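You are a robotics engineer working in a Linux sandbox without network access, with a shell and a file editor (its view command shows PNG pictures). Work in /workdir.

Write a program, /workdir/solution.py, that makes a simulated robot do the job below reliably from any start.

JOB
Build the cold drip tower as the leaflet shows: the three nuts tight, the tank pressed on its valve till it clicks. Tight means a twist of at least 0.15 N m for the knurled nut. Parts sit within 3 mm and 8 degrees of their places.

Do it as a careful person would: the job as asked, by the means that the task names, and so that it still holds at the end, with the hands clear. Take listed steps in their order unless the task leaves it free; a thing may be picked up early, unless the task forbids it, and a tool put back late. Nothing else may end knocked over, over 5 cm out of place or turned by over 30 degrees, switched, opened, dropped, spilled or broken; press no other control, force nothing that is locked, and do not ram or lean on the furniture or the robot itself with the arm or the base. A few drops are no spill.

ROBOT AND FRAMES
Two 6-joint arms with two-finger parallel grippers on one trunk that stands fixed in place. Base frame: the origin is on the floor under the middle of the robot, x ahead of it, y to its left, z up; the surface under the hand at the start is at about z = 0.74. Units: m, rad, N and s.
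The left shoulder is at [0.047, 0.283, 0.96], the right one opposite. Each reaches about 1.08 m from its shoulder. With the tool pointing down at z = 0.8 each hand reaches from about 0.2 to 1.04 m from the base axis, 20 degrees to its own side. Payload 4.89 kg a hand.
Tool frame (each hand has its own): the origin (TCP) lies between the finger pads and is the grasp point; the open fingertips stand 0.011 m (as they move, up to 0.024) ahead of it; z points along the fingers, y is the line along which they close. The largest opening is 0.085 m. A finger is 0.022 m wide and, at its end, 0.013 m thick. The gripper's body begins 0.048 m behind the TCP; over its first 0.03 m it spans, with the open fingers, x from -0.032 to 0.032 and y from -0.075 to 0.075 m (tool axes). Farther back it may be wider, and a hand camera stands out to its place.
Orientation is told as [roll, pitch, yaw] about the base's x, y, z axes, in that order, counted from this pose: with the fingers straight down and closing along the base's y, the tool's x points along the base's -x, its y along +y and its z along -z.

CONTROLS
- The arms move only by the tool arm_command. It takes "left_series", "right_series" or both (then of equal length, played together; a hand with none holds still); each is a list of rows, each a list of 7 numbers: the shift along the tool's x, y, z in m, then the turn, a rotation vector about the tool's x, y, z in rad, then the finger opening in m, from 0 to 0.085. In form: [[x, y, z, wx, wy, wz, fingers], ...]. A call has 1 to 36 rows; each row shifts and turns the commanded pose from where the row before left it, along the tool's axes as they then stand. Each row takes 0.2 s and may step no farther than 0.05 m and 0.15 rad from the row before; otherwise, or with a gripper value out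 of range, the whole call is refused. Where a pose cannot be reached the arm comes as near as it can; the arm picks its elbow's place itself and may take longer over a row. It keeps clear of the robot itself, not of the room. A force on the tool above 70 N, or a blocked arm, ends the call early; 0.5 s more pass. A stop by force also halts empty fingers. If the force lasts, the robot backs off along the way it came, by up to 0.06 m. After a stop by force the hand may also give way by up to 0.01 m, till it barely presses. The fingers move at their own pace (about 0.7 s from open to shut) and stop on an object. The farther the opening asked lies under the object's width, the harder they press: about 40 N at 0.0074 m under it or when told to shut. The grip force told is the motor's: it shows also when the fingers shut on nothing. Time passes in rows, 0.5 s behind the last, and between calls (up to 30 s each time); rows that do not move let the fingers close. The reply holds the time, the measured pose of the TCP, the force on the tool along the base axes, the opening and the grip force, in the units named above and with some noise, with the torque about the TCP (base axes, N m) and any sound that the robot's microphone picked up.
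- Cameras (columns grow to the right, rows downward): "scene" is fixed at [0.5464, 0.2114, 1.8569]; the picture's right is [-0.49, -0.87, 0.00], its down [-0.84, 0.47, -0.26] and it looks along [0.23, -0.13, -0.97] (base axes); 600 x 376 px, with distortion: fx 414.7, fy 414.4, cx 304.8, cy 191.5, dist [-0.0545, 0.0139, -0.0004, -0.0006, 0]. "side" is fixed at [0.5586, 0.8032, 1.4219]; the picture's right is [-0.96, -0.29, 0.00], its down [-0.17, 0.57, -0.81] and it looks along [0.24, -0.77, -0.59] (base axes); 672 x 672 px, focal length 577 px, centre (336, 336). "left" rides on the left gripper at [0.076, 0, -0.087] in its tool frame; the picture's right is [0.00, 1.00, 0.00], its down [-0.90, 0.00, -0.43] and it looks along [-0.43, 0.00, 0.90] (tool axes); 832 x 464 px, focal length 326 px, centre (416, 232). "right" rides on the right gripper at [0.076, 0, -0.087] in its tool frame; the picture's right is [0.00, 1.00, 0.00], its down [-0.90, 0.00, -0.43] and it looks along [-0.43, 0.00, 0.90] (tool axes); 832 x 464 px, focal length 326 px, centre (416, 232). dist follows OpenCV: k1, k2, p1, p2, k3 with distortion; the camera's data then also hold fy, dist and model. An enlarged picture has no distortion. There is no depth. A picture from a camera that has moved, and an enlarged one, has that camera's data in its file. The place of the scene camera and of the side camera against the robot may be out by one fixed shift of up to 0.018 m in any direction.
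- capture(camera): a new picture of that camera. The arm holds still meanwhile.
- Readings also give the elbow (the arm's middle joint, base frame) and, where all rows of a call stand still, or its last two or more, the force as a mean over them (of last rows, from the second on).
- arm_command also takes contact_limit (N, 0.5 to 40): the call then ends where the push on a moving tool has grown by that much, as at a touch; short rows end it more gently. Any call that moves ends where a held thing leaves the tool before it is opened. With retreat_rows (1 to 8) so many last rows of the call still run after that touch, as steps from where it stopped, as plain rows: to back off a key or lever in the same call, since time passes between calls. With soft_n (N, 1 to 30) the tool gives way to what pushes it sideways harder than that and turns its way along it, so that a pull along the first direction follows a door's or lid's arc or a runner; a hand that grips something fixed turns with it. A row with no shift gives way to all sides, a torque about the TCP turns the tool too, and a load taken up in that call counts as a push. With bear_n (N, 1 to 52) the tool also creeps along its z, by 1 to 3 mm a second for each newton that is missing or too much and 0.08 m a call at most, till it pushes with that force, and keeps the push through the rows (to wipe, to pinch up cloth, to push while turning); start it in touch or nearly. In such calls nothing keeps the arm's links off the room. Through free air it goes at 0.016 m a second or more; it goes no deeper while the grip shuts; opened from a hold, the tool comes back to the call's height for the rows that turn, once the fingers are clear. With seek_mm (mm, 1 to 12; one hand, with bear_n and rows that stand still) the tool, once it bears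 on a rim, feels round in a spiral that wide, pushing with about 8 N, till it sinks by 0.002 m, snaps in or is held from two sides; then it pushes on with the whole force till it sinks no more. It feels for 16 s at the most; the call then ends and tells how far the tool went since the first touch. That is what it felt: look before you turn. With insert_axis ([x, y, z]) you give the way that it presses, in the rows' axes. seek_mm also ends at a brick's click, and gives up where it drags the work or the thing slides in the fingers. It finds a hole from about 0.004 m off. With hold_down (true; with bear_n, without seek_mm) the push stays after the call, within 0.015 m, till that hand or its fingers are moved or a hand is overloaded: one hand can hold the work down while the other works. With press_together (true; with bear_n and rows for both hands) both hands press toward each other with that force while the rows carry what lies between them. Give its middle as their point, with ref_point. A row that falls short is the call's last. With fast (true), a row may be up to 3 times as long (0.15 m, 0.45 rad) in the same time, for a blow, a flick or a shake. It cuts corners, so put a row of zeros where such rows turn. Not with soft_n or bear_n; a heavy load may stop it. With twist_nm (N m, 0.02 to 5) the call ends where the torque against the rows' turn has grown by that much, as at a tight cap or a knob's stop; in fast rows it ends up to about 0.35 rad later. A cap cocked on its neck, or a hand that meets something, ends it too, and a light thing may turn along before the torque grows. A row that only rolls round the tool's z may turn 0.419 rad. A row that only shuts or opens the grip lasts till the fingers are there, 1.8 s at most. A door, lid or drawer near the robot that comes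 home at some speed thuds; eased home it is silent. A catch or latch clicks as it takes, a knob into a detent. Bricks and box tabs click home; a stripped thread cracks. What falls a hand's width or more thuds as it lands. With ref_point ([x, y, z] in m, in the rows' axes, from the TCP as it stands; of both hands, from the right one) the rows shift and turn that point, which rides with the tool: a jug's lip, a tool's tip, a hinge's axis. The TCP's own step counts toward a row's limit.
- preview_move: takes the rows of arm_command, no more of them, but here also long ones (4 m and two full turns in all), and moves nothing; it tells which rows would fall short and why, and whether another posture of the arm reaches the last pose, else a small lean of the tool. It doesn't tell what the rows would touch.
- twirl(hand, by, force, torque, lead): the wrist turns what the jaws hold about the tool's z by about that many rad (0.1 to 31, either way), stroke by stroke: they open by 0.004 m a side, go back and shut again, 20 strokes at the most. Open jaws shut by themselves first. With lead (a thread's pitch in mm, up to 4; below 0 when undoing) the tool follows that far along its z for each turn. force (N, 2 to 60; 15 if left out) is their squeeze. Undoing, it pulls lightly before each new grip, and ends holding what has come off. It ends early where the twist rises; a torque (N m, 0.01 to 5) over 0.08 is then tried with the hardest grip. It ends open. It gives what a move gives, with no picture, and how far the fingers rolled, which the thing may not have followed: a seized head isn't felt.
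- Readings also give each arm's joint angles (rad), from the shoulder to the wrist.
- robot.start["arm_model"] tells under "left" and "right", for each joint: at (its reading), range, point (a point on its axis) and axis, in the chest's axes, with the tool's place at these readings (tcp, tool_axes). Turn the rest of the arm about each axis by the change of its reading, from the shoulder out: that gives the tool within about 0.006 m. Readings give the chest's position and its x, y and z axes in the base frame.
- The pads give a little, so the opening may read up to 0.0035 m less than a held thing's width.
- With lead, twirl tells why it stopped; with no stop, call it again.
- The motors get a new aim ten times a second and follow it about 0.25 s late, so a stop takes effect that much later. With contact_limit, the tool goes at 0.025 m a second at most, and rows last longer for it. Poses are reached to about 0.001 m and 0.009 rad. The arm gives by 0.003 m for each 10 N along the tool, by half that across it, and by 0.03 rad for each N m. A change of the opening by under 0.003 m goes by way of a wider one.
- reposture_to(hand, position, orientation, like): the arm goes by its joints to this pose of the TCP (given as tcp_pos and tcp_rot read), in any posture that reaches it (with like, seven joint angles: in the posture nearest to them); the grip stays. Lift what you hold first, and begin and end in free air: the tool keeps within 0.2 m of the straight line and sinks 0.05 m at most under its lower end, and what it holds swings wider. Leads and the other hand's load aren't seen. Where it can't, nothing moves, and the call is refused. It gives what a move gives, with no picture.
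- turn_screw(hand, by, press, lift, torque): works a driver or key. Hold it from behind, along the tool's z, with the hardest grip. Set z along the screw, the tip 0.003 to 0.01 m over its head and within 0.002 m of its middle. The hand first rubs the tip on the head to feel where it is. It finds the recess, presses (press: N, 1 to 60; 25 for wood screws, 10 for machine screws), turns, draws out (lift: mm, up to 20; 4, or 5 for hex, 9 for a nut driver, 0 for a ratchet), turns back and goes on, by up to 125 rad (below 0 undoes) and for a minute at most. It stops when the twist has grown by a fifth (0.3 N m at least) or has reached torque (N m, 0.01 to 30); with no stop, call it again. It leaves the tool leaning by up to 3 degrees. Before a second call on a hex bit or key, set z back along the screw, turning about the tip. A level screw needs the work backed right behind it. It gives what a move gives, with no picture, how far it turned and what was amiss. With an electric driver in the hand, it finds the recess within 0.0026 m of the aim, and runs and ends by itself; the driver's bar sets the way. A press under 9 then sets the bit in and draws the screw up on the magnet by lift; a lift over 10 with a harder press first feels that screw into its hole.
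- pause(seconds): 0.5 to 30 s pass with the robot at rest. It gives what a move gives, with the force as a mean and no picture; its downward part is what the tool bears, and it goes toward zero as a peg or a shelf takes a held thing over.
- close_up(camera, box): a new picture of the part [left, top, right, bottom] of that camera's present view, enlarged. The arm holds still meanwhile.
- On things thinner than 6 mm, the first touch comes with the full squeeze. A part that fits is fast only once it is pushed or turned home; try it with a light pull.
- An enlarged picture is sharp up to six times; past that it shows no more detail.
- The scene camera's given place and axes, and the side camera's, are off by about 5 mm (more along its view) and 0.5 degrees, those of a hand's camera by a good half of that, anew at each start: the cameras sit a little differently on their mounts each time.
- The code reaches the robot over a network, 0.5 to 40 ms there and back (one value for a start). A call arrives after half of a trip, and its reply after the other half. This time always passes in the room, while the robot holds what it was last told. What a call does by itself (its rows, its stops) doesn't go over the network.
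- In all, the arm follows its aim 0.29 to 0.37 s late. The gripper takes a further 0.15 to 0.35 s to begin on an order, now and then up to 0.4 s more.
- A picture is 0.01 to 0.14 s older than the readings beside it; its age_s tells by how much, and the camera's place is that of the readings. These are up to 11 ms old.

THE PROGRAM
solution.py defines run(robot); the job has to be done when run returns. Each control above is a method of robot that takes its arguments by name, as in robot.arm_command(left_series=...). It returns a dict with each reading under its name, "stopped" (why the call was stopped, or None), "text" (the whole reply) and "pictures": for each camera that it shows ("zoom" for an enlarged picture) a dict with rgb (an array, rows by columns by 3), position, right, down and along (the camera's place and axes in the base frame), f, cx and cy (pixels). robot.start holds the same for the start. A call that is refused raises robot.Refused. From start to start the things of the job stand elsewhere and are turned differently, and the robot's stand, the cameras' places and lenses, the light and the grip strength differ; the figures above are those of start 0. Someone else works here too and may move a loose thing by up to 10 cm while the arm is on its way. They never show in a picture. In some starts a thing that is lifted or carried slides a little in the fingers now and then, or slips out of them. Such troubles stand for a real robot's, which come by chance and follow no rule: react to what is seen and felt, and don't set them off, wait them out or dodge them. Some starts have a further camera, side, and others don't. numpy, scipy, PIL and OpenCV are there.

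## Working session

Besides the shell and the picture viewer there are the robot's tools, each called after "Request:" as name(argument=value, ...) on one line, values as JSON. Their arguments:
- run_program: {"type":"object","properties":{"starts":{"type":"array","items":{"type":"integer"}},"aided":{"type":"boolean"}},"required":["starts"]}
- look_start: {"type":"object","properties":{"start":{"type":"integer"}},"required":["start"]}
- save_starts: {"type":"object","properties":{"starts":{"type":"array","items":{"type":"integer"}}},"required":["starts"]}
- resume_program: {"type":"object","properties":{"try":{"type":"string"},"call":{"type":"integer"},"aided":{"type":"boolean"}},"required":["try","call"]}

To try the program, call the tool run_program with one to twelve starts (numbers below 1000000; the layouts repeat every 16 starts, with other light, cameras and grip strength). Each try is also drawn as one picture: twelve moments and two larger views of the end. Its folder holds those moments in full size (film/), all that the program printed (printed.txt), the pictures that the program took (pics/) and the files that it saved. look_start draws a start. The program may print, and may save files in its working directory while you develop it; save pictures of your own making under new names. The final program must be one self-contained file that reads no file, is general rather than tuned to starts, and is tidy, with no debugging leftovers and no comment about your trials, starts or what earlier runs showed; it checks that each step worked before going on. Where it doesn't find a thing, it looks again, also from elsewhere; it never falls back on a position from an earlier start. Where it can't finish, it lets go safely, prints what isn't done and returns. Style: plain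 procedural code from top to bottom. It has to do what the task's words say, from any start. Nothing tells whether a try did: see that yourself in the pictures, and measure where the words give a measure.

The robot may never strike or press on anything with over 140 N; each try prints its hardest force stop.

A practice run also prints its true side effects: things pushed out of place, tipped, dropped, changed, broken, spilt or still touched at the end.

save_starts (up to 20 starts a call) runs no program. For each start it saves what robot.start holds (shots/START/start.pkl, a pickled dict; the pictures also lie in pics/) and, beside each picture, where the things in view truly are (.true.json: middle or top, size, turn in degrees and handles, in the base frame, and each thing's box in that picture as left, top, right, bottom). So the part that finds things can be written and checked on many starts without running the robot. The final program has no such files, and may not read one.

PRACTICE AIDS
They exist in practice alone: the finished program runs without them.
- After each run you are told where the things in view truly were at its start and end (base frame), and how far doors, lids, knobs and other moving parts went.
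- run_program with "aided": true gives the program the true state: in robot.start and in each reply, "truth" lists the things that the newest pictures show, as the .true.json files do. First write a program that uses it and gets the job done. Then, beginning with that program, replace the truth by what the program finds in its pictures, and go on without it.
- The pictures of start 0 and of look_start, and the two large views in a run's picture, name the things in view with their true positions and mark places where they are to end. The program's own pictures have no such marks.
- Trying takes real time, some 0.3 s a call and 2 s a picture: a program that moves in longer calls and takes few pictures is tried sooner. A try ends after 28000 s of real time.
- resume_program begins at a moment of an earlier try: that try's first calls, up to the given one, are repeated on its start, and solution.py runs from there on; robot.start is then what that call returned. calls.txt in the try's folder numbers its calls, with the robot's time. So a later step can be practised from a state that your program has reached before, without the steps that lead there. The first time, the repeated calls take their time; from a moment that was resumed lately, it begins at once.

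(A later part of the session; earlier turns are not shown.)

```bash
cd /workdir; cat dev/p2_fit.py dev/p3_arm.py
```

```text
# ---------------------------------------------------------------- fitting a shape to the edges in pictures

PROFILE = np.linspace(-1, 1, 61)
FLAT = np.array([1, 1, 0, 0, 0, 1])


def on_mount(pose, error):
    """A camera's pose, corrected for how it sits on its mount."""
    return chain(pose, (error[:3], turn(error[3:])))


def project(picture, points):
    local = placed(inverse(picture['camera']), points)
    pixels = local[..., :2] / np.maximum(local[..., 2:], 1e-3) * picture['f'] + [picture['cx'] - 0.5, picture['cy'] - 0.5]
    return pixels.astype(np.float32)


def in_view(picture, points, blockers):
    height, width = picture['image'].shape[:2]
    pixels = project(picture, points)
    seen = ((pixels > 4) & (pixels < [width - 5, height - 5])).all(1)
    for shape, pose in blockers:
        if seen.any():
            seen[seen] = ~hidden(points[seen], picture['camera'][0], shape, pose)
    return seen


def sample(image, pixels):
    return cv2.remap(image, pixels[..., 0], pixels[..., 1], cv2.INTER_LINEAR, borderMode=cv2.BORDER_REPLICATE)


def visible_edges(picture, shape, pose, others):
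    """The shape's edge points that this picture shows, with their tangents, in the shape's frame."""
    eye = picture['camera'][0]
    points, tangents = model_edges(shape, placed(inverse(pose), eye))
    seen = in_view(picture, placed(pose, points), [(shape, pose)] + list(others) + picture['hands'])
    seen &= np.linalg.norm(np.cross(unit(placed(pose, points) - eye), tangents @ pose[1].T), axis=1) > 0.2
    return points[seen], tangents[seen]


def edge_profiles(picture, edges, pose, span):
    """For each edge point: its place, its normal across the view, and the edge strength along that normal."""
    points, tangents = placed(pose, edges[0]), edges[1] @ pose[1].T
    rays = points - picture['camera'][0]
    normals = unit(np.cross(rays, tangents))
    pixel = np.linalg.norm(rays, axis=1).mean() / picture['f']
    centre = project(picture, points)
    across = (project(picture, points + normals * MM) - centre)[:, None] / MM
    along = unit(project(picture, points + tangents * MM) - centre)[:, None]
    line = centre[:, None] + across * (PROFILE * span).astype(np.float32)[:, None]
    half = across * np.float32(max(0.8 * pixel, span / 40))
    stride = np.float32(np.clip(0.5 * MM / pixel, 0.8, 2))
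    one, two = (sum(sample(picture['image'], line + sign * half + along * (k * stride)) for k in (-1, 0, 1)) / 3 + 10
                for sign in (1, -1))
    change = (one - two) / ndimage.uniform_filter1d(one + two, 1 + 2 * int(200 * pixel / span), axis=1)
    grey = change.mean(2)
    strength = np.sqrt(grey ** 2 + 4 * ((change - grey[..., None]) ** 2).sum(2))
    return points, normals, strength / (strength + 0.06)


def edge_offsets(strength, span, width):
    """The offset of the best edge near each model point, and how much it counts."""
    peak = (strength[:, 1:-1] >= strength[:, :-2]) & (strength[:, 1:-1] > strength[:, 2:])
    worth = peak * np.maximum(strength[:, 1:-1] - 0.2, 0) * np.exp(-0.5 * (PROFILE[1:-1] * span / width) ** 2)
    best, rows = worth.argmax(1) + 1, np.arange(len(strength))
    before, at, after = (strength[rows, best + k] for k in (-1, 0, 1))
    part = np.clip(0.5 * (before - after) / np.minimum(before - 2 * at + after, -1e-6), -1, 1)
    return (PROFILE[best] + part * (PROFILE[1] - PROFILE[0])) * span, worth.max(1)


def pixel_size(picture, point):
    return np.linalg.norm(point - picture['camera'][0]) / picture['f']


def fit(pictures, shape, pose, spread, others=(), axes=EYE, pivot=None):
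    """Moves a shape onto its edges in the pictures.

    spread gives how far it may be off: three shifts and three turns along the given axes, the turns about the pivot.
    The result holds the pose, the share of the edge points that found an edge (quality), and the edges found (marks).
    """
    random = np.random.default_rng(0)
    pivot = pose[0] if pivot is None else pivot
    spread = np.asarray(spread, float)
    basis = (np.kron(np.eye(2), axes) * spread)[:, spread > 0]
    state = np.zeros(basis.shape[1])

    def moved():
        step = basis @ state
        return pivot + step[:3] + turn(step[3:]) @ (pose[0] - pivot), turn(step[3:]) @ pose[1]

    def measure(span):
        parts = [edge_profiles(picture, edges, moved(), span) for picture, edges in views]
        points, normals, strength = (np.concatenate(column) for column in zip(*parts))
        return points, normals, np.hstack([normals, np.cross(points - pivot - basis[:3] @ state, normals)]) @ basis, strength

    def find_views():
        found = [(picture, visible_edges(picture, shape, moved(), others)) for picture in pictures]
        return [view for view in found if len(view[1][0]) > 8]

    views = find_views()
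    if not views:
        return SimpleNamespace(pose=pose, quality=0.0, marks=[])
    fine = max(1.5 * np.mean([pixel_size(picture, pose[0]) for picture, _ in views]), 0.3 * MM)
    doubt, scale = np.percentile(np.linalg.norm(measure(fine)[2], axis=1), 90), 1.0
    while doubt * scale > 0.7 * fine:
        span = 2.5 * doubt * scale + 2 * fine
        _, _, slopes, strength = measure(span)
        strength = strength - ndimage.uniform_filter1d(strength, 21, axis=1)
        rows = np.arange(0, len(slopes), 1 + len(slopes) // 500)[:, None]
        slopes = (slopes[rows[:, 0]] * 30 / span).astype(np.float32)
        trials = random.normal(size=(500 * min(len(state) - 1, 3) + 300, len(state))) * scale
        trials[0] = 0
        for blur in (2.5, 1.8, 1.2, 0.8):
            smooth = ndimage.gaussian_filter1d(strength, blur, axis=1)
            index = np.clip((slopes @ trials.T.astype(np.float32) + 30.5).astype(np.int32), 0, 60)
            score = smooth[rows, index].mean(0) - 0.002 * ((state + trials) ** 2).sum(1)
            elite = trials[np.argsort(-score)[:20]]
            trials = np.vstack([elite, np.repeat(elite, 15, 0) + random.normal(size=(300, len(state))) * scale * blur / 10])
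        state = state + elite[0]
        scale *= 0.35
    views = find_views() or views
    for width in (1.5 * fine, fine, 0.7 * fine, 0.7 * fine):
        points, normals, slopes, strength = measure(3 * fine)
        offsets, weights = edge_offsets(strength, 3 * fine, width)
        weighted = slopes.T * weights / fine ** 2
        state = state + np.linalg.solve(weighted @ slopes + np.eye(len(state)), weighted @ offsets - state)
    marks, first = [], 0
    for picture, (own_points, tangents) in views:
        part, camera = slice(first, first + len(tangents)), inverse(picture['camera'])
        planes = unit(np.cross(placed(camera, points[part] + normals[part] * offsets[part, None]), tangents @ (camera[1] @ moved()[1]).T))
        marks.append((picture, own_points, planes, weights[part]))
        first += len(tangents)
    return SimpleNamespace(pose=moved(), quality=((weights > 0.05) & (np.abs(offsets) < 0.7 * fine)).mean(), marks=marks)


def adjust(fits, spreads, mount_spread):
    """Makes the fits of several things agree in all pictures, by small moves of the things and of both cameras' mounts.

    The fits get their new poses. Returns each mount's correction.
    """
    spread = np.concatenate([mount_spread, mount_spread] + list(spreads)) + 1e-7
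    state = np.zeros(len(spread))
    for loose in (30, 10, 4, 2, 1, 1):
        matrix, vector = np.diag(spread ** -2.0), -state / spread ** 2
        for k, found in enumerate(fits):
            step = state[12 + 6 * k:18 + 6 * k]
            for picture, own_points, planes, weights in found.marks:
                first = 6 * (picture['hand'] == 'right')
                camera = on_mount(picture['camera'], state[first:first + 6])
                arms = own_points @ (turn(step[3:]) @ found.pose[1]).T
                local, normals = placed(inverse(camera), arms + found.pose[0] + step[:3]), planes @ camera[1].T
                slopes = np.hstack([-planes, -np.cross(local, planes), normals, np.cross(arms, normals)])
                errors, pixel = (local * planes).sum(1), pixel_size(picture, found.pose[0])
                trust = weights / (1 + (errors / (loose * pixel)) ** 2) / (1 + weights.sum() / 30) / (pixel ** 2 / 4 + (0.15 * MM) ** 2)
                index = np.r_[first:first + 6, 12 + 6 * k:18 + 6 * k]
                matrix[np.ix_(index, index)] += slopes.T * trust @ slopes
                vector[index] -= slopes.T @ (trust * errors)
        state += np.linalg.solve(matrix, vector)
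    for found, step in zip(fits, state[12:].reshape(-1, 6)):
        found.pose = found.pose[0] + step[:3], turn(step[3:]) @ found.pose[1]
    return {'left': state[:6], 'right': state[6:12]}


# ---------------------------------------------------------------- reach and clearance

FINGERS_DOWN = np.diag([-1.0, 1.0, -1.0])
CAMERA = np.array([0.0767, 0, -0.0863]), Rotation.from_matrix([[0, -0.9027, -0.4304], [1, 0, 0], [0, -0.4304, 0.9027]]).as_matrix()
OPEN = 0.085
UPPER_ARM, FOREARM, LONGEST = 0.425, 0.392, 0.813


def fingertip(gap):
    """How far the fingertips stand ahead of the TCP at this opening."""
    return np.sqrt(0.05715 ** 2 - (gap / 2 - 0.0059) ** 2) - 0.033


def hand_balls(gap):
    """Balls (x, y, z, radius) in the tool frame that fill the gripper and its camera."""
    y, z = gap / 2 / MM, fingertip(gap) / MM
    half = [(x, y + 3.5, z - back, 4) for x in (-8, 0, 8) for back in (3, 10, 18, 26, 34)]
    half += [(x, y + 8.5, z - back, 5) for x in (-5, 5) for back in (12, 22, 32)]
    half += [(0, y + 8, z - 47, 14), (0, y + 24, z - 50, 12), (0, y / 2 + 10, z / 2 - 62, 18), (0, 12, -65, 19), (0, 28, -88, 21)]
    half += [(x, 68, -back, 9) for x in (-7, 7) for back in (41, 55, 70, 85)]
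    body = [(82, 0, -98, 23), (50, 0, -117, 13), (-44, 0, -101, 27)] + [(0, 0, -back, 41) for back in (128, 165, 205, 242, 268)]
    return np.array(half + [(x, -y, z, r) for x, y, z, r in half] + body) * MM


def shape_balls(shape):
    """Small balls spread over a shape."""
    points = []
    for prism in shape:
        kind, x, y, half_x, _, _, z0, z1 = prism
        if kind != HOLE:
            rim = outline(prism)[0]
            rim = rim[::len(rim) // int(np.clip(half_x / 0.003, 4, 22))]
            rim = np.vstack([rim, (rim[::2] + [x, y]) / 2, [[x, y]]]) if half_x > 0.03 else rim
            points += [np.column_stack([rim, np.full(len(rim), z)]) for z in np.linspace(z0, z1, 2 + int((z1 - z0) / 0.03))]
    points = np.vstack(points)
    return np.column_stack([points, np.zeros(len(points))])


def arm_axes(hand, tips, ways):
    """For TCP places and tool directions: the shoulder, the wrist, the normal of the arm's plane, and the wrist's middle link."""
    shoulder = np.array([0.06, 0.42 * SIDE[hand], 0.96])
    wrist = tips - 0.242 * ways
    out = wrist - shoulder
    bearing = np.arctan2(out[:, 1], out[:, 0]) + SIDE[hand] * np.arcsin(np.minimum(0.134 / np.hypot(out[:, 0], out[:, 1]), 1))
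    across = np.column_stack([-np.sin(bearing), np.cos(bearing), np.zeros(len(out))])
    return shoulder, wrist, across, unit(np.cross(ways, across))


def postures_of(hand, poses):
    """Poses as rows of place, tool direction and roll of the last joint; such rows can be blended."""
    tips, frames = np.array([p for p, _ in poses]), np.array([r for _, r in poses])
    link = arm_axes(hand, tips, frames[:, :, 2])[3]
    roll = np.arctan2((link * frames[:, :, 1]).sum(1), -(link * frames[:, :, 0]).sum(1))
    return np.column_stack([tips, frames[:, :, 2], roll])


def frames_of(hand, postures):
    ways, roll = unit(postures[:, 3:6]), postures[:, 6:]
    link = arm_axes(hand, postures[:, :3], ways)[3]
    x = -np.cos(roll) * link - np.sin(roll) * np.cross(ways, link)
    return np.stack([x, np.cross(ways, x), ways], 2)


def body_balls(hand, postures, balls):
    """Centres and radii of the balls of hand and arm in each posture, and how far within reach each posture is."""
    frames = frames_of(hand, postures)
    shoulder, wrist, across, link = arm_axes(hand, postures[:, :3], frames[:, :, 2])
    outward, bend = across * SIDE[hand], wrist - 0.1 * link
    end = bend + 0.134 * outward
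    length = np.linalg.norm(end - shoulder, axis=1, keepdims=True)
    cosine = np.clip((UPPER_ARM ** 2 + length ** 2 - FOREARM ** 2) / (2 * UPPER_ARM * length), -1, 1)
    elbow = shoulder + UPPER_ARM * (cosine * (end - shoulder) + np.sqrt(1 - cosine ** 2) * np.cross(end - shoulder, across)) / length
    arm = [wrist - 0.05 * link, bend, bend - 0.025 * link, bend + 0.05 * outward, bend + 0.1 * outward, end + 0.025 * outward]
    arm += [end + (elbow - end) * k / 7 for k in range(8)] + [elbow - 0.138 * outward]
    centres = np.concatenate([postures[:, None, :3] + balls[:, :3] @ frames.transpose(0, 2, 1), np.stack(arm, 1)], 1)
    radii = np.concatenate([balls[:, 3], [0.045, 0.047, 0.053, 0.056, 0.06, 0.06] + [0.07] * 9])
    spare = np.min([LONGEST - length[:, 0], length[:, 0] - 0.3, 0.2 * (2.9 - np.abs(postures[:, 6])),
                    0.2 * (0.9 - np.abs((frames[:, :, 2] * across).sum(1)))], 0)
    return centres, radii, spare


def room_distance(job, points, skip=(), floor=True):
    """The distance from points to the table, the wall, the leaflet and all known things but those to skip."""
    x, y, z = np.moveaxis(points, -1, 0)
    distance = np.minimum(np.maximum(z - TABLE if floor else 1, 0.57 - x), 1.24 - x)
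    distance = np.minimum(distance, np.maximum(0.85 * (1.03 - x) + 0.52 * (z - TABLE), 0.05 - y))
    for thing in job.things:
        if thing.pose is not None and not thing.hand and all(thing is not other for other in skip):
            local = placed(inverse(thing.pose), points)
            near = prism_distance(bounds(thing.shape), local) < np.minimum(distance, 0.14)
            if near.any():
                own = np.min([prism_distance(prism, local[near]) for prism in thing.shape if prism[0] != HOLE], 0)
                distance[near] = np.minimum(distance[near], own)
    return distance


def loaded_balls(job, hand):
    """The balls of a hand as it is now, with what it holds."""
    balls = [hand_balls(max(job.reply[hand + '_finger_gap'], job.gap[hand]))]
    for thing in job.things:
        if thing.hand == hand:
            load = shape_balls(thing.shape)
            balls.append(np.column_stack([placed(thing.grasp, load[:, :3]), load[:, 3]]))
    return np.vstack(balls)


def arm_now(job, hand):
    centres, radii, _ = body_balls(hand, postures_of(hand, [job.aim[hand]]), loaded_balls(job, hand))
    return centres[0], radii


def clearance(job, hand, postures, balls, skip=(), other=None):
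    """For each posture: the room left round hand and arm, and the reach to spare. other holds the other arm's balls."""
    centres, radii, spare = body_balls(hand, postures, balls)
    room = np.full(len(postures), -1.0)
    good = spare > -0.01
    if good.any():
        room[good] = (room_distance(job, centres[good], skip) - radii).min(1)
    if good.any() and other is not None:
        mine, theirs = radii > 0.008, other[1] > 0.008
        apart = cdist(centres[good][:, mine].reshape(-1, 3), other[0][theirs]) - other[1][theirs]
        room[good] = np.minimum(room[good], (apart.min(1).reshape(good.sum(), -1) - radii[mine]).min(1) - 0.03)
    return room, spare


def blend(corners, stride=0.02):
    """Postures at even steps along the straight pieces between corner postures."""
    pieces = [corners[:1]]
    for a, b in zip(corners, corners[1:]):
        pieces.append(np.linspace(a, b, 2 + int(travel_length(b - a) / stride))[1:])
    return np.vstack(pieces)


def travel_length(step):
    return np.maximum(np.linalg.norm(step[..., :3], axis=-1), 0.4 * np.linalg.norm(step[..., 3:], axis=-1))


def find_path(job, hand, goal):
    """The corner postures of a short way to the goal that stays within reach and well clear of everything, or None."""
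    random = np.random.default_rng(0)
    ends, balls, other = postures_of(hand, [job.aim[hand], goal]), loaded_balls(job, hand), arm_now(job, OTHER[hand])
    end_room, end_spare = clearance(job, hand, ends, balls, other=other)
    if end_room[1] < -MM:
        return None
    for margin, size in ((0.035, 0.1), (0.03, 0.2), (0.02, 0.3), (0.012, 0.35)):
        paths = np.tile(ends[[0, 0, 1, 1]], (120, 1, 1))
        vias = paths[1:, 1:3]
        vias += (vias[:, ::-1] - vias) * random.random((119, 2, 1)) ** 3 * 0.5
        vias[..., :3] += size * random.random((119, 2, 1)) * random.uniform([-1.2, -0.5, -0.1], [0.1, 0.5, 1], (119, 2, 3))
        vias[..., 3] += 2 * size * random.random((119, 2)) ** 2
        vias[..., 3:6] = unit(vias[..., 3:6])
        for corners in paths[np.argsort(travel_length(np.diff(paths, axis=1)).sum(1))]:
            postures = blend(corners)
            away = np.linalg.norm(postures[:, None, :3] - ends[:, :3], axis=2)
            needed = np.minimum(margin, (end_room - MM + 0.25 * np.maximum(away - 0.02, 0)).min(1))
            if (body_balls(hand, postures, balls[:1])[2] >= min(0, end_spare.min() - MM)).all():
                if (clearance(job, hand, postures, balls, other=other)[0] >= needed).all():
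                    return corners
    return None


# ---------------------------------------------------------------- moving the arms

def tool_pose(job, hand):
    """The measured pose of a TCP."""
    return np.array(job.reply[hand + '_tcp_pos']), Rotation.from_euler('xyz', job.reply[hand + '_tcp_rot']).as_matrix() @ FINGERS_DOWN


def take_reply(job, hand, reply, resync=False):
    """Keeps the readings; after a call that didn't run as given, the commanded pose is the measured one."""
    job.reply = reply
    now = tool_pose(job, hand)
    astray = np.linalg.norm(now[0] - job.aim[hand][0]) > 0.008 or np.linalg.norm(turn_of(now[1].T @ job.aim[hand][1])) > 0.03
    if resync or astray or reply['stopped'] or 'short by' in reply['text']:
        job.aim[hand] = now
    for thing in job.things:
        if thing.hand == hand:
            thing.pose = chain(now, thing.grasp)
            if 'click' in reply['text']:
                job.clicked.add(thing.name)


def follow(job, hand, poses, rest=0, **options):
    """Runs through the poses, one a row, and then rests for some rows. Returns why it was stopped, or None."""
    poses = list(poses) + [poses[-1]] * rest
    for first in range(0, len(poses), 36):
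        rows = []
        for pose in poses[first:first + 36]:
            shift, rotation = chain(inverse(job.aim[hand]), pose)
            rows.append([float(v) for v in (*shift, *turn_of(rotation), job.gap[hand])])
            job.aim[hand] = pose
        take_reply(job, hand, job.robot.arm_command(**{hand + '_series': rows}, **options))
        if job.reply['stopped'] or job.aim[hand] is not pose:
            return job.reply['stopped'] or 'the arm fell short'
    return None


def straight(job, hand, goal, stride=0.02, **options):
    """Moves the TCP to a pose on a straight line."""
    start = job.aim[hand]
    shift, spin = goal[0] - start[0], turn_of(start[1].T @ goal[1])
    count = 1 + int(max(np.linalg.norm(shift) / stride, np.linalg.norm(spin) / min(10 * stride, 0.14)))
    return follow(job, hand, [(start[0] + shift * k, start[1] @ turn(spin * k)) for k in np.arange(1, count + 1) / count], **options)


def travel(job, hand, goal, rest=2):
    """Moves the TCP to a pose round all that is in the way. Tells whether it got there."""
    corners = find_path(job, hand, goal)
    if corners is None:
        return False
    postures = blend(corners, 0.03 if any(thing.hand == hand for thing in job.things) else 0.045)
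    poses = list(zip(postures[:, :3], frames_of(hand, postures)))
    rows = []
    for a, b in zip(poses, poses[1:]):
        spin = turn_of(a[1].T @ b[1])
        count = 1 + int(np.linalg.norm(spin) / 0.145)
        rows += [(a[0] + (b[0] - a[0]) * k, a[1] @ turn(spin * k)) for k in np.arange(1, count + 1) / count]
    return follow(job, hand, rows, rest) is None


def settle(job, hand, goal, point=np.zeros(3)):
    """Brings a point of the tool's frame as near to its goal as the motors' small steps allow."""
    for allowed in np.linspace(0.4, 0.8, 7) * MM:
        now = tool_pose(job, hand)
        error, spin = placed(goal, point) - placed(now, point), turn_of(goal[1] @ now[1].T)
        spin *= np.abs(spin) > 12 * allowed
        if np.linalg.norm(error * [1, 1, 0.3]) < allowed and not spin.any():
            return
        frame = turn(0.75 * spin) @ job.aim[hand][1]
        straight(job, hand, (placed(job.aim[hand], point) + 0.8 * error - frame @ point, frame), rest=1)


def grip(job, hand, gap):
    """Sets the opening and returns what it then reads."""
    job.gap[hand] = float(np.clip(gap, 0, OPEN))
    follow(job, hand, [job.aim[hand]])
    return job.reply[hand + '_finger_gap']
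```

```bash
cd /workdir; cat dev/p4_look.py dev/p4b_find.py dev/p5_grasp.py
```

```text
# ---------------------------------------------------------------- taking pictures

WIDTH, HEIGHT, FOCAL = 832, 464, 326.4


def hand_shape(gap):
    """The gripper as prisms in the tool frame, to tell what it hides."""
    y, z = gap / 2 / MM, fingertip(gap) / MM
    shape = [slab(19, 40, 1, -90, -47), disc(39, -290, -90)]
    for side in (1, -1):
        shape += [slab(12, 7.5, 1, z - 38, z + 1, (0, side * (y + 6.3))), slab(19, 17, 1, z - 62, z - 38, (0, side * (y + 14))),
                  slab(19, y / 2 + 3, 1, -70, z - 52, (0, side * (y / 2 + 10))), slab(15, 9, 1, -90, -31, (0, side * 68))]
    return shape


def picture_of(job, hand, reply):
    """The picture in a reply, with the pose of its camera and of both grippers."""
    data = reply['pictures'].get('zoom') or reply['pictures'][hand]
    frame = Rotation.from_matrix(np.column_stack([data['right'], data['down'], data['along']])).as_matrix()
    return {'camera': on_mount((np.array(data['position']), frame), job.mount[hand]), 'f': data['f'], 'cx': data['cx'], 'cy': data['cy'],
            'hand': hand, 'tool': tool_pose(job, hand), 'image': cv2.GaussianBlur(data['rgb'].astype(np.float32), (0, 0), 0.7),
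            'hands': [(hand_shape(job.reply[name + '_finger_gap']), tool_pose(job, name)) for name in SIDE]}


def capture(job, hand):
    return picture_of(job, hand, job.robot.capture(camera=hand))


def look(job, hand, points, border=0.008):
    """An enlarged picture from a hand's camera that takes in these points and a border round them."""
    local = placed(inverse(chain(tool_pose(job, hand), CAMERA)), points)
    size = np.array([WIDTH, HEIGHT])
    pixels = np.clip(local[:, :2] / np.maximum(local[:, 2:], 0.02) * FOCAL + size / 2, 0, size)
    box = size * np.clip(((np.ptp(pixels, axis=0) + 2 * border * FOCAL / max(local[:, 2].mean(), 0.05)) / size).max(), 1 / 6, 1)
    corner = np.clip((pixels.min(0) + pixels.max(0) - box) / 2, 0, size - box)
    return picture_of(job, hand, job.robot.close_up(camera=hand, box=[int(v) for v in (*corner, *(corner + box))]))


def points_of(thing, pose=None):
    return placed(pose or thing.pose, shape_balls(thing.shape)[:, :3])


def viewpoints(point, elevations, distances):
    """Tool poses whose camera sees the point from all round."""
    poses = []
    for heading in np.radians(np.arange(-150, 151, 12)):
        for elevation in np.radians(elevations):
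            sight = np.array([np.cos(heading) * np.cos(elevation), np.sin(heading) * np.cos(elevation), -np.sin(elevation)])
            for aside in (0.3, 0.6):
                frame = tool_frame(heading, np.pi / 2 - elevation - aside)
                poses += [(point - sight * distance - frame @ CAMERA[0], frame) for distance in distances]
    return poses


def watch(job, hand, point, elevations, distances, wish, skip=(), other=None):
    """Brings a hand's camera to where it sees the point freely. wish rates the directions from which it may look."""
    other = other or arm_now(job, OTHER[hand])
    poses = [job.aim[hand]] + viewpoints(point, elevations, distances)
    postures = postures_of(hand, poses)
    room, spare = clearance(job, hand, postures, hand_balls(OPEN), other=other)
    cameras = [chain(pose, CAMERA) for pose in poses]
    back = np.array([camera[0] for camera in cameras]) - point
    ray = point + unit(back)[:, None] * np.linspace(0.025, 0.25, 16)[:, None]
    free = np.minimum(room_distance(job, ray, skip).min(1),
                      (cdist(ray.reshape(-1, 3), other[0]) - other[1]).min(1).reshape(len(ray), -1).min(1))
    cost = 2 * np.clip(1 - free / 0.012, 0, 2) - wish(unit(back)) + np.linalg.norm(back, axis=1) + 0.3 * np.clip(1 - room / 0.05, 0, 1)
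    cost += 0.5 * travel_length(postures - postures[0]) + 0.25 * (np.arange(len(poses)) > 0)
    cost[(room < 0.022) | (spare < 0.005)] = np.inf
    local = placed(inverse(cameras[0]), point)
    elevation = np.degrees(np.arcsin(unit(back[0])[2]))
    if (np.abs(local[:2]) > np.array([0.4, 0.38]) * local[2]).any() or not min(elevations) - 6 < elevation < max(elevations) + 8 \
            or not 0.8 * min(distances) < local[2] < 1.15 * max(distances):
        cost[0] = np.inf
    job.gap[hand] = OPEN
    for k in np.argsort(cost)[:3]:
        if np.isfinite(cost[k]) and (k == 0 or travel(job, hand, poses[k])):
            return True
    return False


# ---------------------------------------------------------------- finding the parts

# the prisms of a part that show its colour, and that colour against the table's: log red/green, log blue/green, log brightness
COLOURS = {
    'base': ([0], (-0.17, -0.11, -0.25)),
    'dark deck': ([0], (0.35, -0.27, -0.7)),
    'pale deck': ([0], (0.22, -0.42, -0.2)),
    'dark leg': ([0], (0.4, -0.35, -1.3)),
    'pale leg': ([0], (0.26, -0.5, -0.55)),
    'cup': ([0], (0.53, -1.1, -1.05)),
    'carafe': ([1], (-0.6, -0.8, -0.7)),
    'tank': ([1], (-0.33, 0.22, -0.75)),
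    'lid': ([1], (0.36, -0.29, -0.85)),
    'valve': ([2, 3], (0.23, -0.95, -0.5)),
    'nut': ([1], (0.24, -0.9, -0.45)),
    'plate': ([1], (0, 0, 0.2)),
    'sieve': ([0, 2], (0, 0, -0.1)),
}
TRAY_COLOUR = (-0.14, 0.17, -0.55)
SURE, SEEN = 0.68, 0.55  # the quality that a fit needs in a search, and where the part is expected
CELL = 0.004
GRID = np.stack(np.meshgrid(np.arange(0.592, 1.2, CELL), np.arange(-0.58, 0.58, CELL), TABLE, indexing='ij'), -1)[:, :, 0]


def log_colours(rgb):
    red, green, blue = np.moveaxis(np.log(rgb + 6), -1, 0)
    return np.stack([red - green, blue - green, green], -1)


def table_colour(pictures):
    """The colour that a camera gives the table, which is the brightest large thing in its wide pictures."""
    points = GRID[:100:4, ::4].reshape(-1, 3)
    colours = np.vstack([log_colours(sample(p['image'], project(p, points[in_view(p, points, [])])[None])[0]) for p in pictures])
    return np.median(colours[colours[:, 2] > np.percentile(colours[:, 2], 60)], 0)


def likeness(job, picture, colour):
    """How well each pixel matches a colour, from 0 to 1."""
    if 'colours' not in picture:
        picture['colours'] = log_colours(picture['image']) - job.white[picture['hand']]
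    spread = 0.045 + 0.16 * np.hypot(colour[0], colour[1])
    off = (picture['colours'] - np.float32(colour)) / np.float32([spread, spread, 0.8])
    return np.exp(-0.5 * (off ** 2).sum(2))


def roughness(picture):
    light = np.log(picture['image'][..., 1] + 10)
    return np.clip(cv2.GaussianBlur(np.abs(light - cv2.GaussianBlur(light, (0, 0), 2)), (0, 0), 1.5) / 0.03, 0, 1)


def masked(picture, values, blockers):
    """Two layers: the values of a picture's pixels where none of the blockers shows, and 1 there; elsewhere both are 0."""
    mask = np.ones(picture['image'].shape[:2], np.uint8)
    for shape, pose in blockers + picture['hands']:
        for prism in shape:
            rim = perimeter(prism)[::4]
            points = placed(pose, np.column_stack([np.tile(rim, (2, 1)), np.repeat(prism[6:], len(rim))]))
            points = points[placed(inverse(picture['camera']), points)[:, 2] > 0.02]
            if prism[0] != HOLE and len(points) > 2:
                cv2.fillConvexPoly(mask, cv2.convexHull(project(picture, points).astype(np.int32)), 0)
    mask = cv2.erode(mask, np.ones((5, 5), np.uint8))
    return np.dstack([values * mask, mask]).astype(np.float32)


def mean_over_views(pictures, maps, points):
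    """For each group of points: the mean of the masked maps at their pixels. It counts less where little is seen."""
    total = 0
    for picture, layers in zip(pictures, maps):
        pixels = project(picture, points.reshape(-1, *points.shape[-2:]))
        total = total + np.vstack([cv2.remap(layers, part[..., 0], part[..., 1], cv2.INTER_LINEAR).mean(1)
                                   for part in np.array_split(pixels, 1 + len(pixels) // 30000)])
    return (total[:, 0] / (total[:, 1] + 0.25)).reshape(points.shape[:-2])


def blockers_of(job, but=()):
    return [(thing.shape, thing.pose) for thing in job.things if thing.pose is not None and all(thing is not other for other in but)]


def resting_poses(name):
    """The poses in which a part can stand on the table or on a tray, relative to its spot on the table."""
    yaws = np.radians(np.arange(0, 360, 12)) if name in ANGULAR[:3] else [0]
    return [upright(0, 0, z, yaw) for z in ((0.003, 0.021) if 'deck' in name else (0.002,)) for yaw in yaws]


def colour_points(thing):
    """Points of a part that show its colour."""
    prisms, points = COLOURS[thing.name][0], []
    for prism in (thing.shape[k] for k in prisms):
        rim = outline(prism)[0]
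        rim = rim[np.linspace(0, len(rim), 24 // len(prisms), endpoint=False).astype(int)] - prism[1:3]
        inset = 1 if thing.name in ('carafe', 'plate') else max(0.7, 1 - 0.006 / prism[3])
        points.append(np.column_stack([rim * inset + prism[1:3], np.resize(np.linspace(*prism[6:], 7)[1:6], len(rim))]))
    return np.vstack(points)


def candidates(job, pictures, thing, rests, allowed):
    """The poses in which the part's colour points fall best on its colour, with their scores, the best first."""
    points = colour_points(thing)
    maps = [likeness(job, picture, COLOURS[thing.name][1]) for picture in pictures]
    if thing.name in ('plate', 'sieve'):
        maps = [values ** 0.125 * roughness(picture) for values, picture in zip(maps, pictures)]
    maps = [masked(picture, values, blockers_of(job, [thing])) for picture, values in zip(pictures, maps)]
    middle, reach = points.mean(0), np.ptp(points[:, :2], axis=0).max() / 2
    rough = mean_over_views(pictures, maps, GRID[:, :, None] + placed(rests[0], middle)[2] * UP)
    rough = ndimage.uniform_filter(rough, 1 + 2 * int(reach / CELL + 0.5)) * allowed
    spots = GRID.reshape(-1, 3)[np.argsort(-rough, axis=None)[:300 if len(rests) > 1 else 2000]]
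    rests = [shifted(rest, -(rest[1] @ middle) * [1, 1, 0]) for rest in rests]
    scores = mean_over_views(pictures, maps, spots[:, None] + np.array([placed(rest, points) for rest in rests])[:, None])
    found = []
    for k, spot in zip(*np.unravel_index(np.argsort(-scores, axis=None)[:3000], scores.shape)):
        if len(found) < 8 and scores[k, spot] > 0.05 and all(
                np.linalg.norm(spots[spot] - spots[other]) > max(reach, 0.015) or np.trace(rests[k][1].T @ rests[j][1]) < 2.4
                for j, other in found):
            found.append((k, spot))
    return [(scores[k, spot], shifted(rests[k], spots[spot])) for k, spot in found]


def refit(job, pictures, thing, pose, shift, lean, spin):
    """Fits a part that is about at this pose. A round part keeps its turn."""
    spread = [shift, shift, shift, lean, lean, spin * (thing.name in ANGULAR)]
    return fit(pictures, thing.shape, pose, spread, blockers_of(job, [thing]), pose[1], pose[0] + pose[1] @ middle_of(thing))


def find(job, pictures, thing, near=None):
    """The best fit of a part anywhere on the table, or within reach of a point."""
    allowed = (room_distance(job, GRID + 0.015 * UP, [thing]) > 0.004) & ((GRID[..., 0] < 1.015) | (GRID[..., 1] < 0.04))
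    if near is not None:
        allowed &= np.linalg.norm((GRID - near)[..., :2], axis=2) < 0.2
    best, worth = SimpleNamespace(quality=0), 0
    for score, pose in candidates(job, pictures, thing, resting_poses(thing.name), allowed):
        if score > worth:
            found = refit(job, pictures, thing, pose, 3 * MM, 0.02, 0.07)
            if found.quality ** 2 * score > worth:
                best, worth = found, found.quality ** 2 * score
    if worth:
        again = refit(job, pictures, thing, best.pose, 2 * MM, 0.03, 0.02)
        best = again if again.quality > best.quality - 0.02 else best
    return best

# ---------------------------------------------------------------- choosing how to hold a part

# the width between the fingers (for a deck: where the inner finger bears), the height of the pads' lowest corner,
# and the tilts of the tool that suit the part
TILTS = (0, 15, 30, 38, 45, 57)
GRIPS = {
    'base': (70.5, 20.8, (0, 12, 25, 40)),
    'carafe': (57.5, 48, TILTS),
    'dark leg': (10, 101, TILTS),
    'dark deck': (20.9, 1, TILTS),
    'cup': (46, 46, TILTS),
    'sieve': (12, 46, TILTS),
    'plate': (14, 10, TILTS),
    'pale leg': (20, 58, TILTS),
    'pale deck': (6.8, 5.5, (45,)),
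    'nut': (24, 6, TILTS),
    'valve': (32, 21.5, TILTS),
    'tank': (58, 48, TILTS),
    'lid': (14, 10.5, TILTS),
}
DECK_EDGES = (73.1, 69, 38.9, 69)


def tool_frame(heading, tilt):
    return turn(UP * heading) @ turn([0, -tilt, 0]) @ FINGERS_DOWN


def grasp_option(at, heading, tilt, low, width, slack, shift):
    """A way to hold a part: the tool's pose in the part's frame, the width held, and the opening to come down with."""
    frame = tool_frame(heading, tilt)
    middle = np.array([at[0], at[1], low + 0.011 * (np.cos(tilt) + abs(np.sin(tilt)))])
    return SimpleNamespace(pose=(middle - (fingertip(width) - 0.011) * frame[:, 2] + shift, frame),
                           tilt=tilt, cost=abs(tilt) + 0.1 * (tilt < 0) + 100 * np.linalg.norm(shift), width=width, opening=min(width + 2 * slack, OPEN))


def grasp_options(thing):
    """Round parts are held across their middle; a deck is held between its middle hole and an edge."""
    width, low, tilts = GRIPS[thing.name]
    tilts, options = np.radians(sorted(set(tilts) | {-tilt for tilt in tilts})), []
    for tilt in tilts:
        if 'deck' in thing.name:
            slack, shift = (2, 0.5) if thing.name == 'pale deck' else (5, 0)
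            for quarter, edge in enumerate(DECK_EDGES):
                way = turn(UP * quarter * np.pi / 2)[:, 1] * MM
                options += [grasp_option(way * (edge + width) / 2, quarter * np.pi / 2 + flip, tilt, low * MM,
                                         (edge - width) * MM, slack * MM, way * shift) for flip in (0, np.pi)]
        else:
            count = 4 if thing.name == 'dark leg' else 24
            shifts = (0, min(0.3 * width, 8) * MM) if tilt > 0.9 else (0,)
            options += [grasp_option((0, 0), heading, tilt, low * MM, width * MM, (5 if thing.name == 'base' else 9) * MM,
                                     -shift * turn(UP * heading)[:, 0])
                        for heading in np.arange(count) * 2 * np.pi / count for shift in shifts]
    return options


def hover_height(thing):
    """How far over its grasp the open hand is well clear of the part."""
    return max(bounds(thing.shape)[7] - GRIPS[thing.name][1] * MM + 0.02, 0.045)


def pose_costs(job, hand, poses, opening, rise, skip, least=1.5 * MM):
    """How awkward each tool pose is, together with the way straight up from it; infinite where it can't be done."""
    postures = postures_of(hand, [shifted(pose, UP * rise * k) for pose in poses for k in (0, 0.5, 1)])
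    centres, radii, spare = body_balls(hand, postures, hand_balls(opening))
    spare = spare.reshape(-1, 3).min(1)
    costs, good = np.full(len(poses), np.inf), spare > 0.002
    if good.any():
        room = (room_distance(job, centres[np.repeat(good, 3)], skip) - radii).reshape(good.sum(), 3, -1)
        crowding = (np.clip(1 - room / 0.025, 0, 1) ** 2).max(1) @ np.where(radii > 0.008, 1.0, 0.03)
        cost = crowding + np.clip(1 - spare[good] / 0.035, 0, 1) + 0.1 * np.abs(postures[::3, 6][good])
        costs[good] = np.where((room - np.where(radii > 0.008, 4 * MM, 0)).min((1, 2)) > least, cost, np.inf)
    return costs


def best_placing(job, hand, thing, grasp, width, place):
    """The cost and the pose of the best of a part's turns at its place, when held with this tool pose."""
    poses = [chain(place.pose, upright(0, 0, 0, 2 * np.pi * k / place.turns)) for k in range(place.turns)]
    tools = [chain(pose, grasp) for pose in poses]
    costs = pose_costs(job, hand, tools, min(width + 0.008, OPEN), max(place.depth + 0.012, 0.03), [thing] + place.supports * (thing.name == 'sieve'), -0.5 * MM)
    costs[[lean_of((None, -frame)) > place.tilt + 0.1 for _, frame in tools]] = np.inf
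    return costs.min(), poses[costs.argmin()]


def choose_grasp(job, thing, place=None):
    """The hand and the grasp that suit both the part where it is and its place, or None."""
    options, best = grasp_options(thing), (np.inf, None)
    skip = [] if thing.name == 'base' else [thing]
    for hand in SIDE:
        costs = np.full(len(options), np.inf)
        for opening in {option.opening for option in options}:
            same = [k for k, option in enumerate(options) if option.opening == opening]
            poses = [chain(thing.pose, options[k].pose) for k in same]
            costs[same] = pose_costs(job, hand, poses, opening, hover_height(thing), skip, -0.5 * MM)
        costs += [option.cost for option in options]
        for at, frame in thing.barred:
            if np.linalg.norm(at - thing.pose[0]) < 0.15:
                costs += [2 * (frame[:, 1] @ thing.pose[1] @ option.pose[1][:, 1]) ** 4 for option in options]
        tried = set()
        for k in np.argsort(costs):
            if costs[k] >= best[0] or (place and place.turns == 24 and options[k].tilt in tried):
                continue
            tried.add(options[k].tilt)
            total = costs[k] + (best_placing(job, hand, thing, options[k].pose, options[k].width, place)[0] if place else 0)
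            if total < best[0]:
                best = total, (hand, options[k])
    return best[1]
```

```bash
cd /workdir; cat dev/p6_survey.py dev/p7_handle.py
```

```text
# ---------------------------------------------------------------- surveying the table

# where each hand takes its wide pictures: x, y, heading, tilt
STATIONS = {'left': [(0.68, 0.36, 0, 0), (0.74, 0.36, -1.2, 0), (0.74, 0.16, 0, 0), (0.86, 0.12, 0, 0.3)],
            'right': [(0.74, -0.16, 0, 0), (0.92, -0.32, 0, 0.3), (0.74, -0.36, 1.2, 0), (0.68, -0.36, 0, 0)]}
PADS = [slab(0.01, 2.68, 0.005, -26.2, 8.2, (10.8, 47.53 * side)) for side in (1, -1)]
MOUNT_SPREAD = np.array([3, 3, 4, 5, 5, 5]) * MM


def stand_back(job, hand):
    """Takes an empty hand out of the way."""
    goal = np.array([0.52, 0.36 * SIDE[hand], 1.05]), FINGERS_DOWN
    if np.linalg.norm(job.aim[hand][0] - goal[0]) > 0.01:
        travel(job, hand, goal, rest=0)


def take_round(job, ahead=0.0):
    """Wide pictures of the whole table, from both hands."""
    pictures = []
    for hand in SIDE:
        stand_back(job, OTHER[hand])
        job.gap[hand] = OPEN
        for x, y, heading, tilt in STATIONS[hand]:
            if travel(job, hand, (np.array([x + ahead, y, 1.08 - abs(ahead)]), tool_frame(heading, tilt))):
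                pictures.append(capture(job, hand))
    return pictures


def calibrate(job, pictures, fits=()):
    """Finds how the cameras sit on their mounts, from the open finger pads in the pictures and from the fits of parts."""
    pads = []
    for hand in SIDE:
        found = []
        for picture in pictures:
            if picture['hand'] == hand:
                eye, axes = picture['camera']
                found.append(fit([dict(picture, hands=[])], PADS, picture['tool'], MOUNT_SPREAD, axes=axes, pivot=eye))
                found[-1].pose = picture['tool']
        pads += [one for one in found if one.quality > max(other.quality for other in found) - 0.07]
    errors = adjust(pads + list(fits), [np.zeros(6)] * len(pads) + [[0.01, 0.01, 0.01, 0.03, 0.03, 0.03]] * len(fits), MOUNT_SPREAD)
    for hand in SIDE:
        job.mount[hand] = job.mount[hand] + errors[hand]
    for picture in pictures:
        picture['camera'] = on_mount(picture['camera'], errors[picture['hand']])


def named(job, name):
    return [thing for thing in job.things if thing.name == name]


def survey(job):
    """Finds all parts, and where the table and the trays are bare."""
    pictures = take_round(job)
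    calibrate(job, pictures)
    job.white = {hand: table_colour([picture for picture in pictures if picture['hand'] == hand]) for hand in SIDE}
    fits = []
    for thing in job.things:
        fits.append(find(job, pictures, thing))
        thing.pose = fits[-1].pose if fits[-1].quality > SURE else None
    calibrate(job, pictures, [found for thing, found in zip(job.things, fits) if thing.pose is not None])
    for thing, found in zip(job.things, fits):
        thing.pose = thing.pose and found.pose
    for ahead in (-0.05, 0.05):
        missing = [thing for thing in job.things if thing.pose is None]
        pictures += take_round(job, ahead) if missing else []
        for thing in missing:
            found = find(job, pictures, thing)
            thing.pose = found.pose if found.quality > SURE else None
    for thing in job.things:
        if thing.pose is None:
            raise RuntimeError(f'the {thing.name} is nowhere to be seen')
    for legs in named(job, 'dark leg'), named(job, 'pale leg'):
        legs.sort(key=lambda leg: leg.pose[0][1])
        row = legs[-1].pose[0] - legs[0].pose[0]
        for leg in legs:
            leg.pose = upright(*leg.pose[0], np.arctan2(row[1], row[0]))
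    map_ground(job, pictures)


def map_ground(job, pictures):
    """For each cell of the grid: how far the bare table reaches round it, and how far the flat floor of a tray."""
    def seen(maps):
        maps = [masked(picture, values, blockers_of(job)) for picture, values in zip(pictures, maps)]
        return mean_over_views(pictures, maps, GRID[:, :, None] + 0.003 * UP)

    table = seen([likeness(job, picture, (0, 0, -0.2)) ** 0.3 for picture in pictures]) > 0.45
    tray = (seen([likeness(job, picture, TRAY_COLOUR) ** 0.5 * (1 - roughness(picture)) for picture in pictures]) > 0.3) & ~table
    trays = np.zeros(tray.shape, np.uint8)
    for border in cv2.findContours(ndimage.binary_opening(tray, iterations=2).astype(np.uint8), cv2.RETR_EXTERNAL, cv2.CHAIN_APPROX_NONE)[0]:
        if cv2.contourArea(border) * CELL ** 2 > 0.003:
            cv2.fillConvexPoly(trays, cv2.convexHull(border), 1)
    for thing in job.things:
        if thing.pose[0][2] < TABLE + 0.012:
            local = placed(inverse(thing.pose), GRID)
            table |= np.min([prism_distance(prism[:6] + (-1, 1), local) for prism in thing.shape], 0) < 0.012
    table &= (GRID[..., 0] < 1.0) & ~ndimage.binary_dilation(trays, iterations=2)
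    job.table_room, job.tray_room = (CELL * ndimage.distance_transform_edt(np.pad(ndimage.median_filter(bare, 3), 1))[1:-1, 1:-1]
                                     for bare in (table, tray))


# ---------------------------------------------------------------- places, and measuring a part against its place

def place_on(supports, height, depth, force, turns=24, at=(0, 0), tilt=1.0, short=3):
    """A place on one part or on three legs.

    In mm: its height over them, the length of the joint, and how far short the part may stop. force is the push allowed.
    """
    return SimpleNamespace(supports=supports, seat=np.array([*at, height]) * MM, depth=depth * MM, short=short * MM,
                           force=force, turns=turns, tilt=tilt)


def place_at(pose, turns):
    """A place on the table or on a tray."""
    return SimpleNamespace(supports=[], pose=pose, depth=0.0, short=0.004, force=6, turns=turns, tilt=1.0)


def seat_of(place):
    """The pose that a part has in its place, as the supports now stand."""
    points = np.array([placed(support.pose, place.seat) for support in place.supports])
    if len(points) == 3:
        posts = np.column_stack([POSTS, np.zeros(3)]) * MM
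        own, seen = posts - posts.mean(0), points - points.mean(0)
        yaw = np.arctan2(np.cross(own, seen)[:, 2].sum(), (own * seen).sum())
        return upright(*(points.mean(0) - turn(UP * yaw) @ posts.mean(0)), yaw)
    return upright(*points[0], yaw_of(place.supports[0].pose)) if len(points) else place.pose


def target_for(thing, place):
    """The part's pose in its place, in the fitting turn that is nearest to its present one."""
    seat = seat_of(place)
    off = wrap(yaw_of(thing.pose) - yaw_of(seat), 2 * np.pi / place.turns) if place.turns < 24 else 0
    return upright(*seat[0], yaw_of(thing.pose) - off)


def fit_held(job, pictures, thing):
    """Fits a part in the fingers, where it may have slid or swung round the line of the grip."""
    centre, axes = tool_pose(job, thing.hand)
    spread = [2.5 * MM, 0.7 * MM, 3 * MM, 0.02, 0.08, 0.03]
    found = fit(pictures, thing.shape, thing.pose, spread, blockers_of(job, [thing]), axes, centre)
    for swing in (-0.25, 0.25, -0.5, 0.5, 0):
        if found.quality < SEEN:
            pose = chain((centre, axes @ turn([0, swing, 0])), thing.grasp)
            other = fit(pictures, thing.shape, pose, np.array(spread) * 1.5, blockers_of(job, [thing]), axes, centre)
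            found = other if other.quality > found.quality else found
    return found


def measure(job, thing, place, hands):
    """Looks at a part and its supports from these hands and corrects their poses. Tells whether the part was seen."""
    tower = [other for other in job.things if other.built]
    anchors = [other for other in tower if other.name in ANGULAR[:3]][-1:] if place.supports else []
    parts = anchors + [support for support in place.supports if all(support is not anchor for anchor in anchors)]
    points = np.vstack([points_of(other) for other in [thing] + parts])
    pictures = [look(job, hand, points[points[:, 2] > thing.pose[0][2] - 0.06]) for hand in hands]
    own = fit_held(job, pictures, thing) if thing.hand else refit(job, pictures, thing, thing.pose, 1.5 * MM, 0.03, 0.02)
    if own.quality < SEEN:
        return False
    thing.pose, pairs = own.pose, [(thing, own)]
    for other in parts:
        whole = any(other is anchor for anchor in anchors)
        found = refit(job, pictures, other, other.pose, (1.5 if whole else 0.7) * MM, 0.003, 0.02)
        if found.quality > SEEN:
            change = chain(found.pose, inverse(other.pose))
            for member in tower if whole else [other]:
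                member.pose = chain(change, member.pose)
            pairs.append((other, found))
    spreads = [[MM, MM, MM, 0.02, 0.02, 0.02]] + [[MM, MM, MM, 0.003, 0.003, 0.02]] * (len(pairs) - 1)
    adjust([found for _, found in pairs], spreads, MOUNT_SPREAD / 8)
    for other, found in pairs:
        other.pose = found.pose
    if thing.hand:
        thing.grasp = chain(inverse(tool_pose(job, thing.hand)), thing.pose)
    return True


def look_again(job, thing):
    """Searches the table for a part that isn't where it was."""
    job.searches += 1
    if job.searches > 6:
        raise RuntimeError('too many parts went astray')
    pictures = []
    for ahead in (0, -0.05, 0.05):
        pictures += take_round(job, ahead)
        found = find(job, pictures, thing)
        if found.quality > SURE:
            thing.pose = found.pose
            return
    raise RuntimeError(f'the {thing.name} is nowhere to be seen')


# ---------------------------------------------------------------- picking up and putting in

def holds(job, thing):
    """Tells whether the part is still between the fingers; if it isn't, it counts as loose again."""
    if thing.hand and job.reply[thing.hand + '_finger_gap'] < thing.width - 0.007:
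        thing.hand = None
    return thing.hand is not None


def hover_over(job, thing, hand, option):
    """Brings the open hand over a part and looks at it from there. Tells whether it is where it was thought to be."""
    stand_back(job, OTHER[hand])
    job.gap[hand] = option.opening
    if not travel(job, hand, shifted(chain(thing.pose, option.pose), UP * hover_height(thing))):
        stand_back(job, hand)
        thing.barred.append(chain(thing.pose, option.pose))
        return False
    pictures = [look(job, hand, points_of(thing), 0.012)]
    found = max((refit(job, pictures, thing, thing.pose, *spread) for spread in ((1.5 * MM, 0.005, 0.03), (4 * MM, 0.12, 0.1))),
                key=lambda one: one.quality - 0.04 * (lean_of(one.pose) > 0.01))
    if found.quality < SEEN:
        look_again(job, thing)
        return False
    thing.pose = found.pose
    return True


def pick_up(job, thing, hand, option):
    """Takes the part that the hand hovers over. Tells whether it has it."""
    rest, goal, rise = thing.pose, chain(thing.pose, option.pose), UP * hover_height(thing)
    straight(job, hand, shifted(goal, rise), rest=1)
    if not straight(job, hand, shifted(goal, 0.007 * UP), 0.005, rest=1, contact_limit=4):
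        settle(job, hand, shifted(goal, 0.007 * UP))
        straight(job, hand, shifted(job.aim[hand], -0.007 * UP), 0.002, contact_limit=3)
    if tool_pose(job, hand)[0][2] > goal[0][2] + 0.003:
        thing.barred.append(goal)
    elif abs(grip(job, hand, option.width - 0.011) + 0.002 - option.width) < 0.0045:
        thing.hand, thing.width, thing.grasp = hand, option.width, chain(inverse(tool_pose(job, hand)), rest)
        thing.grasp[0][1] = inverse(option.pose)[0][1]
        straight(job, hand, shifted(job.aim[hand], 0.035 * UP), 0.005, rest=2)
        if holds(job, thing):
            return True
        thing.pose = rest
    grip(job, hand, option.opening)
    straight(job, hand, shifted(goal, rise), 0.008)
    return False


def let_go(job, thing):
    """Opens the fingers and lifts them clear."""
    hand, thing.hand = thing.hand, None
    grip(job, hand, thing.width + (0.005 if thing.name in ('sieve', 'pale deck') else 0.009))
    straight(job, hand, shifted(job.aim[hand], UP * hover_height(thing)), 0.008, rest=1)


def second_view(job, hand, goal, rise, joint):
    """Brings the other hand's camera to look at a joint from the side, clear of the hand's way down to its goal.

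    Returns the hands whose cameras see the joint.
    """
    own = unit((chain(goal, CAMERA)[0] - joint) * [1, 1, 0])
    lifts = postures_of(hand, [shifted(goal, UP * rise * k) for k in (0, 0.5, 1)])
    centres, radii, _ = body_balls(hand, lifts, hand_balls(job.gap[hand] + 0.02))
    there = watch(job, OTHER[hand], joint, (12, 22), (0.28, 0.34), lambda way: np.linalg.norm(np.cross(way, own), axis=1),
                  other=(centres.reshape(-1, 3), np.tile(radii, 3)))
    return [hand, OTHER[hand]] if there else [hand]


def bring_over(job, thing, place):
    """Carries a part to just over its place and measures it there. Returns the hands whose cameras see it, or None."""
    hand = thing.hand
    for _ in range(3):
        place.pose = seat_of(place)
        cost, pose = best_placing(job, hand, thing, inverse(thing.grasp), thing.width, place)
        goal, hands = chain(pose, inverse(thing.grasp)), [hand]
        stand_back(job, OTHER[hand])
        if cost == np.inf or not travel(job, hand, shifted(goal, UP * (place.depth + 0.014))) or not holds(job, thing):
            return None
        if place.supports:
            hands = second_view(job, hand, goal, max(place.depth + 0.03, hover_height(thing)), pose[0] + UP * (place.depth + 0.005))
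        if measure(job, thing, place, hands) and lean_of(thing.pose) < 0.09:
            return hands
    return None


def line_up(job, thing, place, aside=(0, 0, 0)):
    """Holds a part upright and straight over its place, close above the first touch."""
    goal = chain(shifted(target_for(thing, place), UP * (place.depth + 0.0025) + aside), inverse(thing.grasp))
    straight(job, thing.hand, shifted(goal, UP * max(job.aim[thing.hand][0][2] - goal[0][2], 0)), 0.005)
    straight(job, thing.hand, goal, 0.004, rest=1)
    settle(job, thing.hand, goal, thing.grasp[0])


def lower(job, thing, place):
    """Lowers a part till it bears. Returns how far over its place it stopped."""
    drop = thing.pose[0][2] - seat_of(place)[0][2] + 0.005
    straight(job, thing.hand, shifted(job.aim[thing.hand], -UP * drop), 0.0012, rest=1, contact_limit=place.force)
    return thing.pose[0][2] - seat_of(place)[0][2]


def put_in(job, thing, place, hands):
    """Sets a held part into its place; where it catches, it is lifted, measured anew and tried a little to one side."""
    for attempt in range(6):
        aside = turn(UP * 2.2 * attempt)[0] * 0.9 * MM * (attempt > 1)
        line_up(job, thing, place, aside)
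        if not holds(job, thing):
            return False
        if place.supports and measure(job, thing, place, hands):
            line_up(job, thing, place, aside)
        if lower(job, thing, place) < place.short:
            return True
        straight(job, thing.hand, shifted(job.aim[thing.hand], UP * (seat_of(place)[0][2] + place.depth + 0.006 - thing.pose[0][2])), 0.003)
        measure(job, thing, place, hands)
    return False


def sits(thing, place):
    return np.linalg.norm(thing.pose[0] - seat_of(place)[0]) < (0.003 if place.supports else 0.008) and lean_of(thing.pose) < 0.08


def press_home(job, tank):
    """Presses the tank on the valve till it clicks. Tells whether it did."""
    for force in (12, 22, 32):
        straight(job, tank.hand, shifted(job.aim[tank.hand], -0.012 * UP), 0.001, rest=1, contact_limit=force)
        if tank.name in job.clicked:
            return True
    return False


def move(job, thing, place):
    """Takes a part to a place and checks that it sits there. Tells whether it does."""
    for _ in range(7):
        if not holds(job, thing):
            place.pose = seat_of(place)
            choice = choose_grasp(job, thing, place)
            if choice is None:
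                return False
            if not hover_over(job, thing, *choice):
                continue
            if place.supports and sits(thing, place):
                return True
            if not pick_up(job, thing, *choice):
                continue
        hands = bring_over(job, thing, place)
        if hands and put_in(job, thing, place, hands):
            if thing.name == 'tank' and place.supports:
                press_home(job, thing)
            let_go(job, thing)
            thing.pose = target_for(thing, place)
            if measure(job, thing, place, hands) and sits(thing, place):
                return True
        elif holds(job, thing):
            return False
        else:
            look_again(job, thing)
    return False


def tighten(job, nut, leg):
    """Screws a nut that sits on a leg's stud down on the deck. Tells whether it is tight there."""
    place = place_on([leg], 95, 0, 3, tilt=0)
    for _ in range(4):
        place.pose = nut.pose = upright(*nut.pose[0])
        choice = choose_grasp(job, nut, place)
        if choice is None:
            return False
        hand, option = choice
        goal, rise = chain(nut.pose, option.pose), hover_height(nut)
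        stand_back(job, OTHER[hand])
        job.gap[hand] = option.opening
        if not travel(job, hand, shifted(goal, UP * rise)):
            nut.barred.append(goal)
            continue
        straight(job, hand, goal, 0.005, rest=1, contact_limit=4)
        settle(job, hand, goal)
        take_reply(job, hand, job.robot.twirl(hand=hand, by=20, force=20, torque=0.22, lead=1.0), resync=True)
        tight, sunk = 'twist' in job.reply['text'], goal[0][2] - job.aim[hand][0][2]
        straight(job, hand, shifted(job.aim[hand], UP * rise), 0.008, rest=1)
        nut.pose = shifted(nut.pose, -UP * sunk)
        if measure(job, nut, place, second_view(job, hand, job.aim[hand], 0, nut.pose[0] + 0.008 * UP)) and tight and sits(nut, place):
            return True
    return False
```

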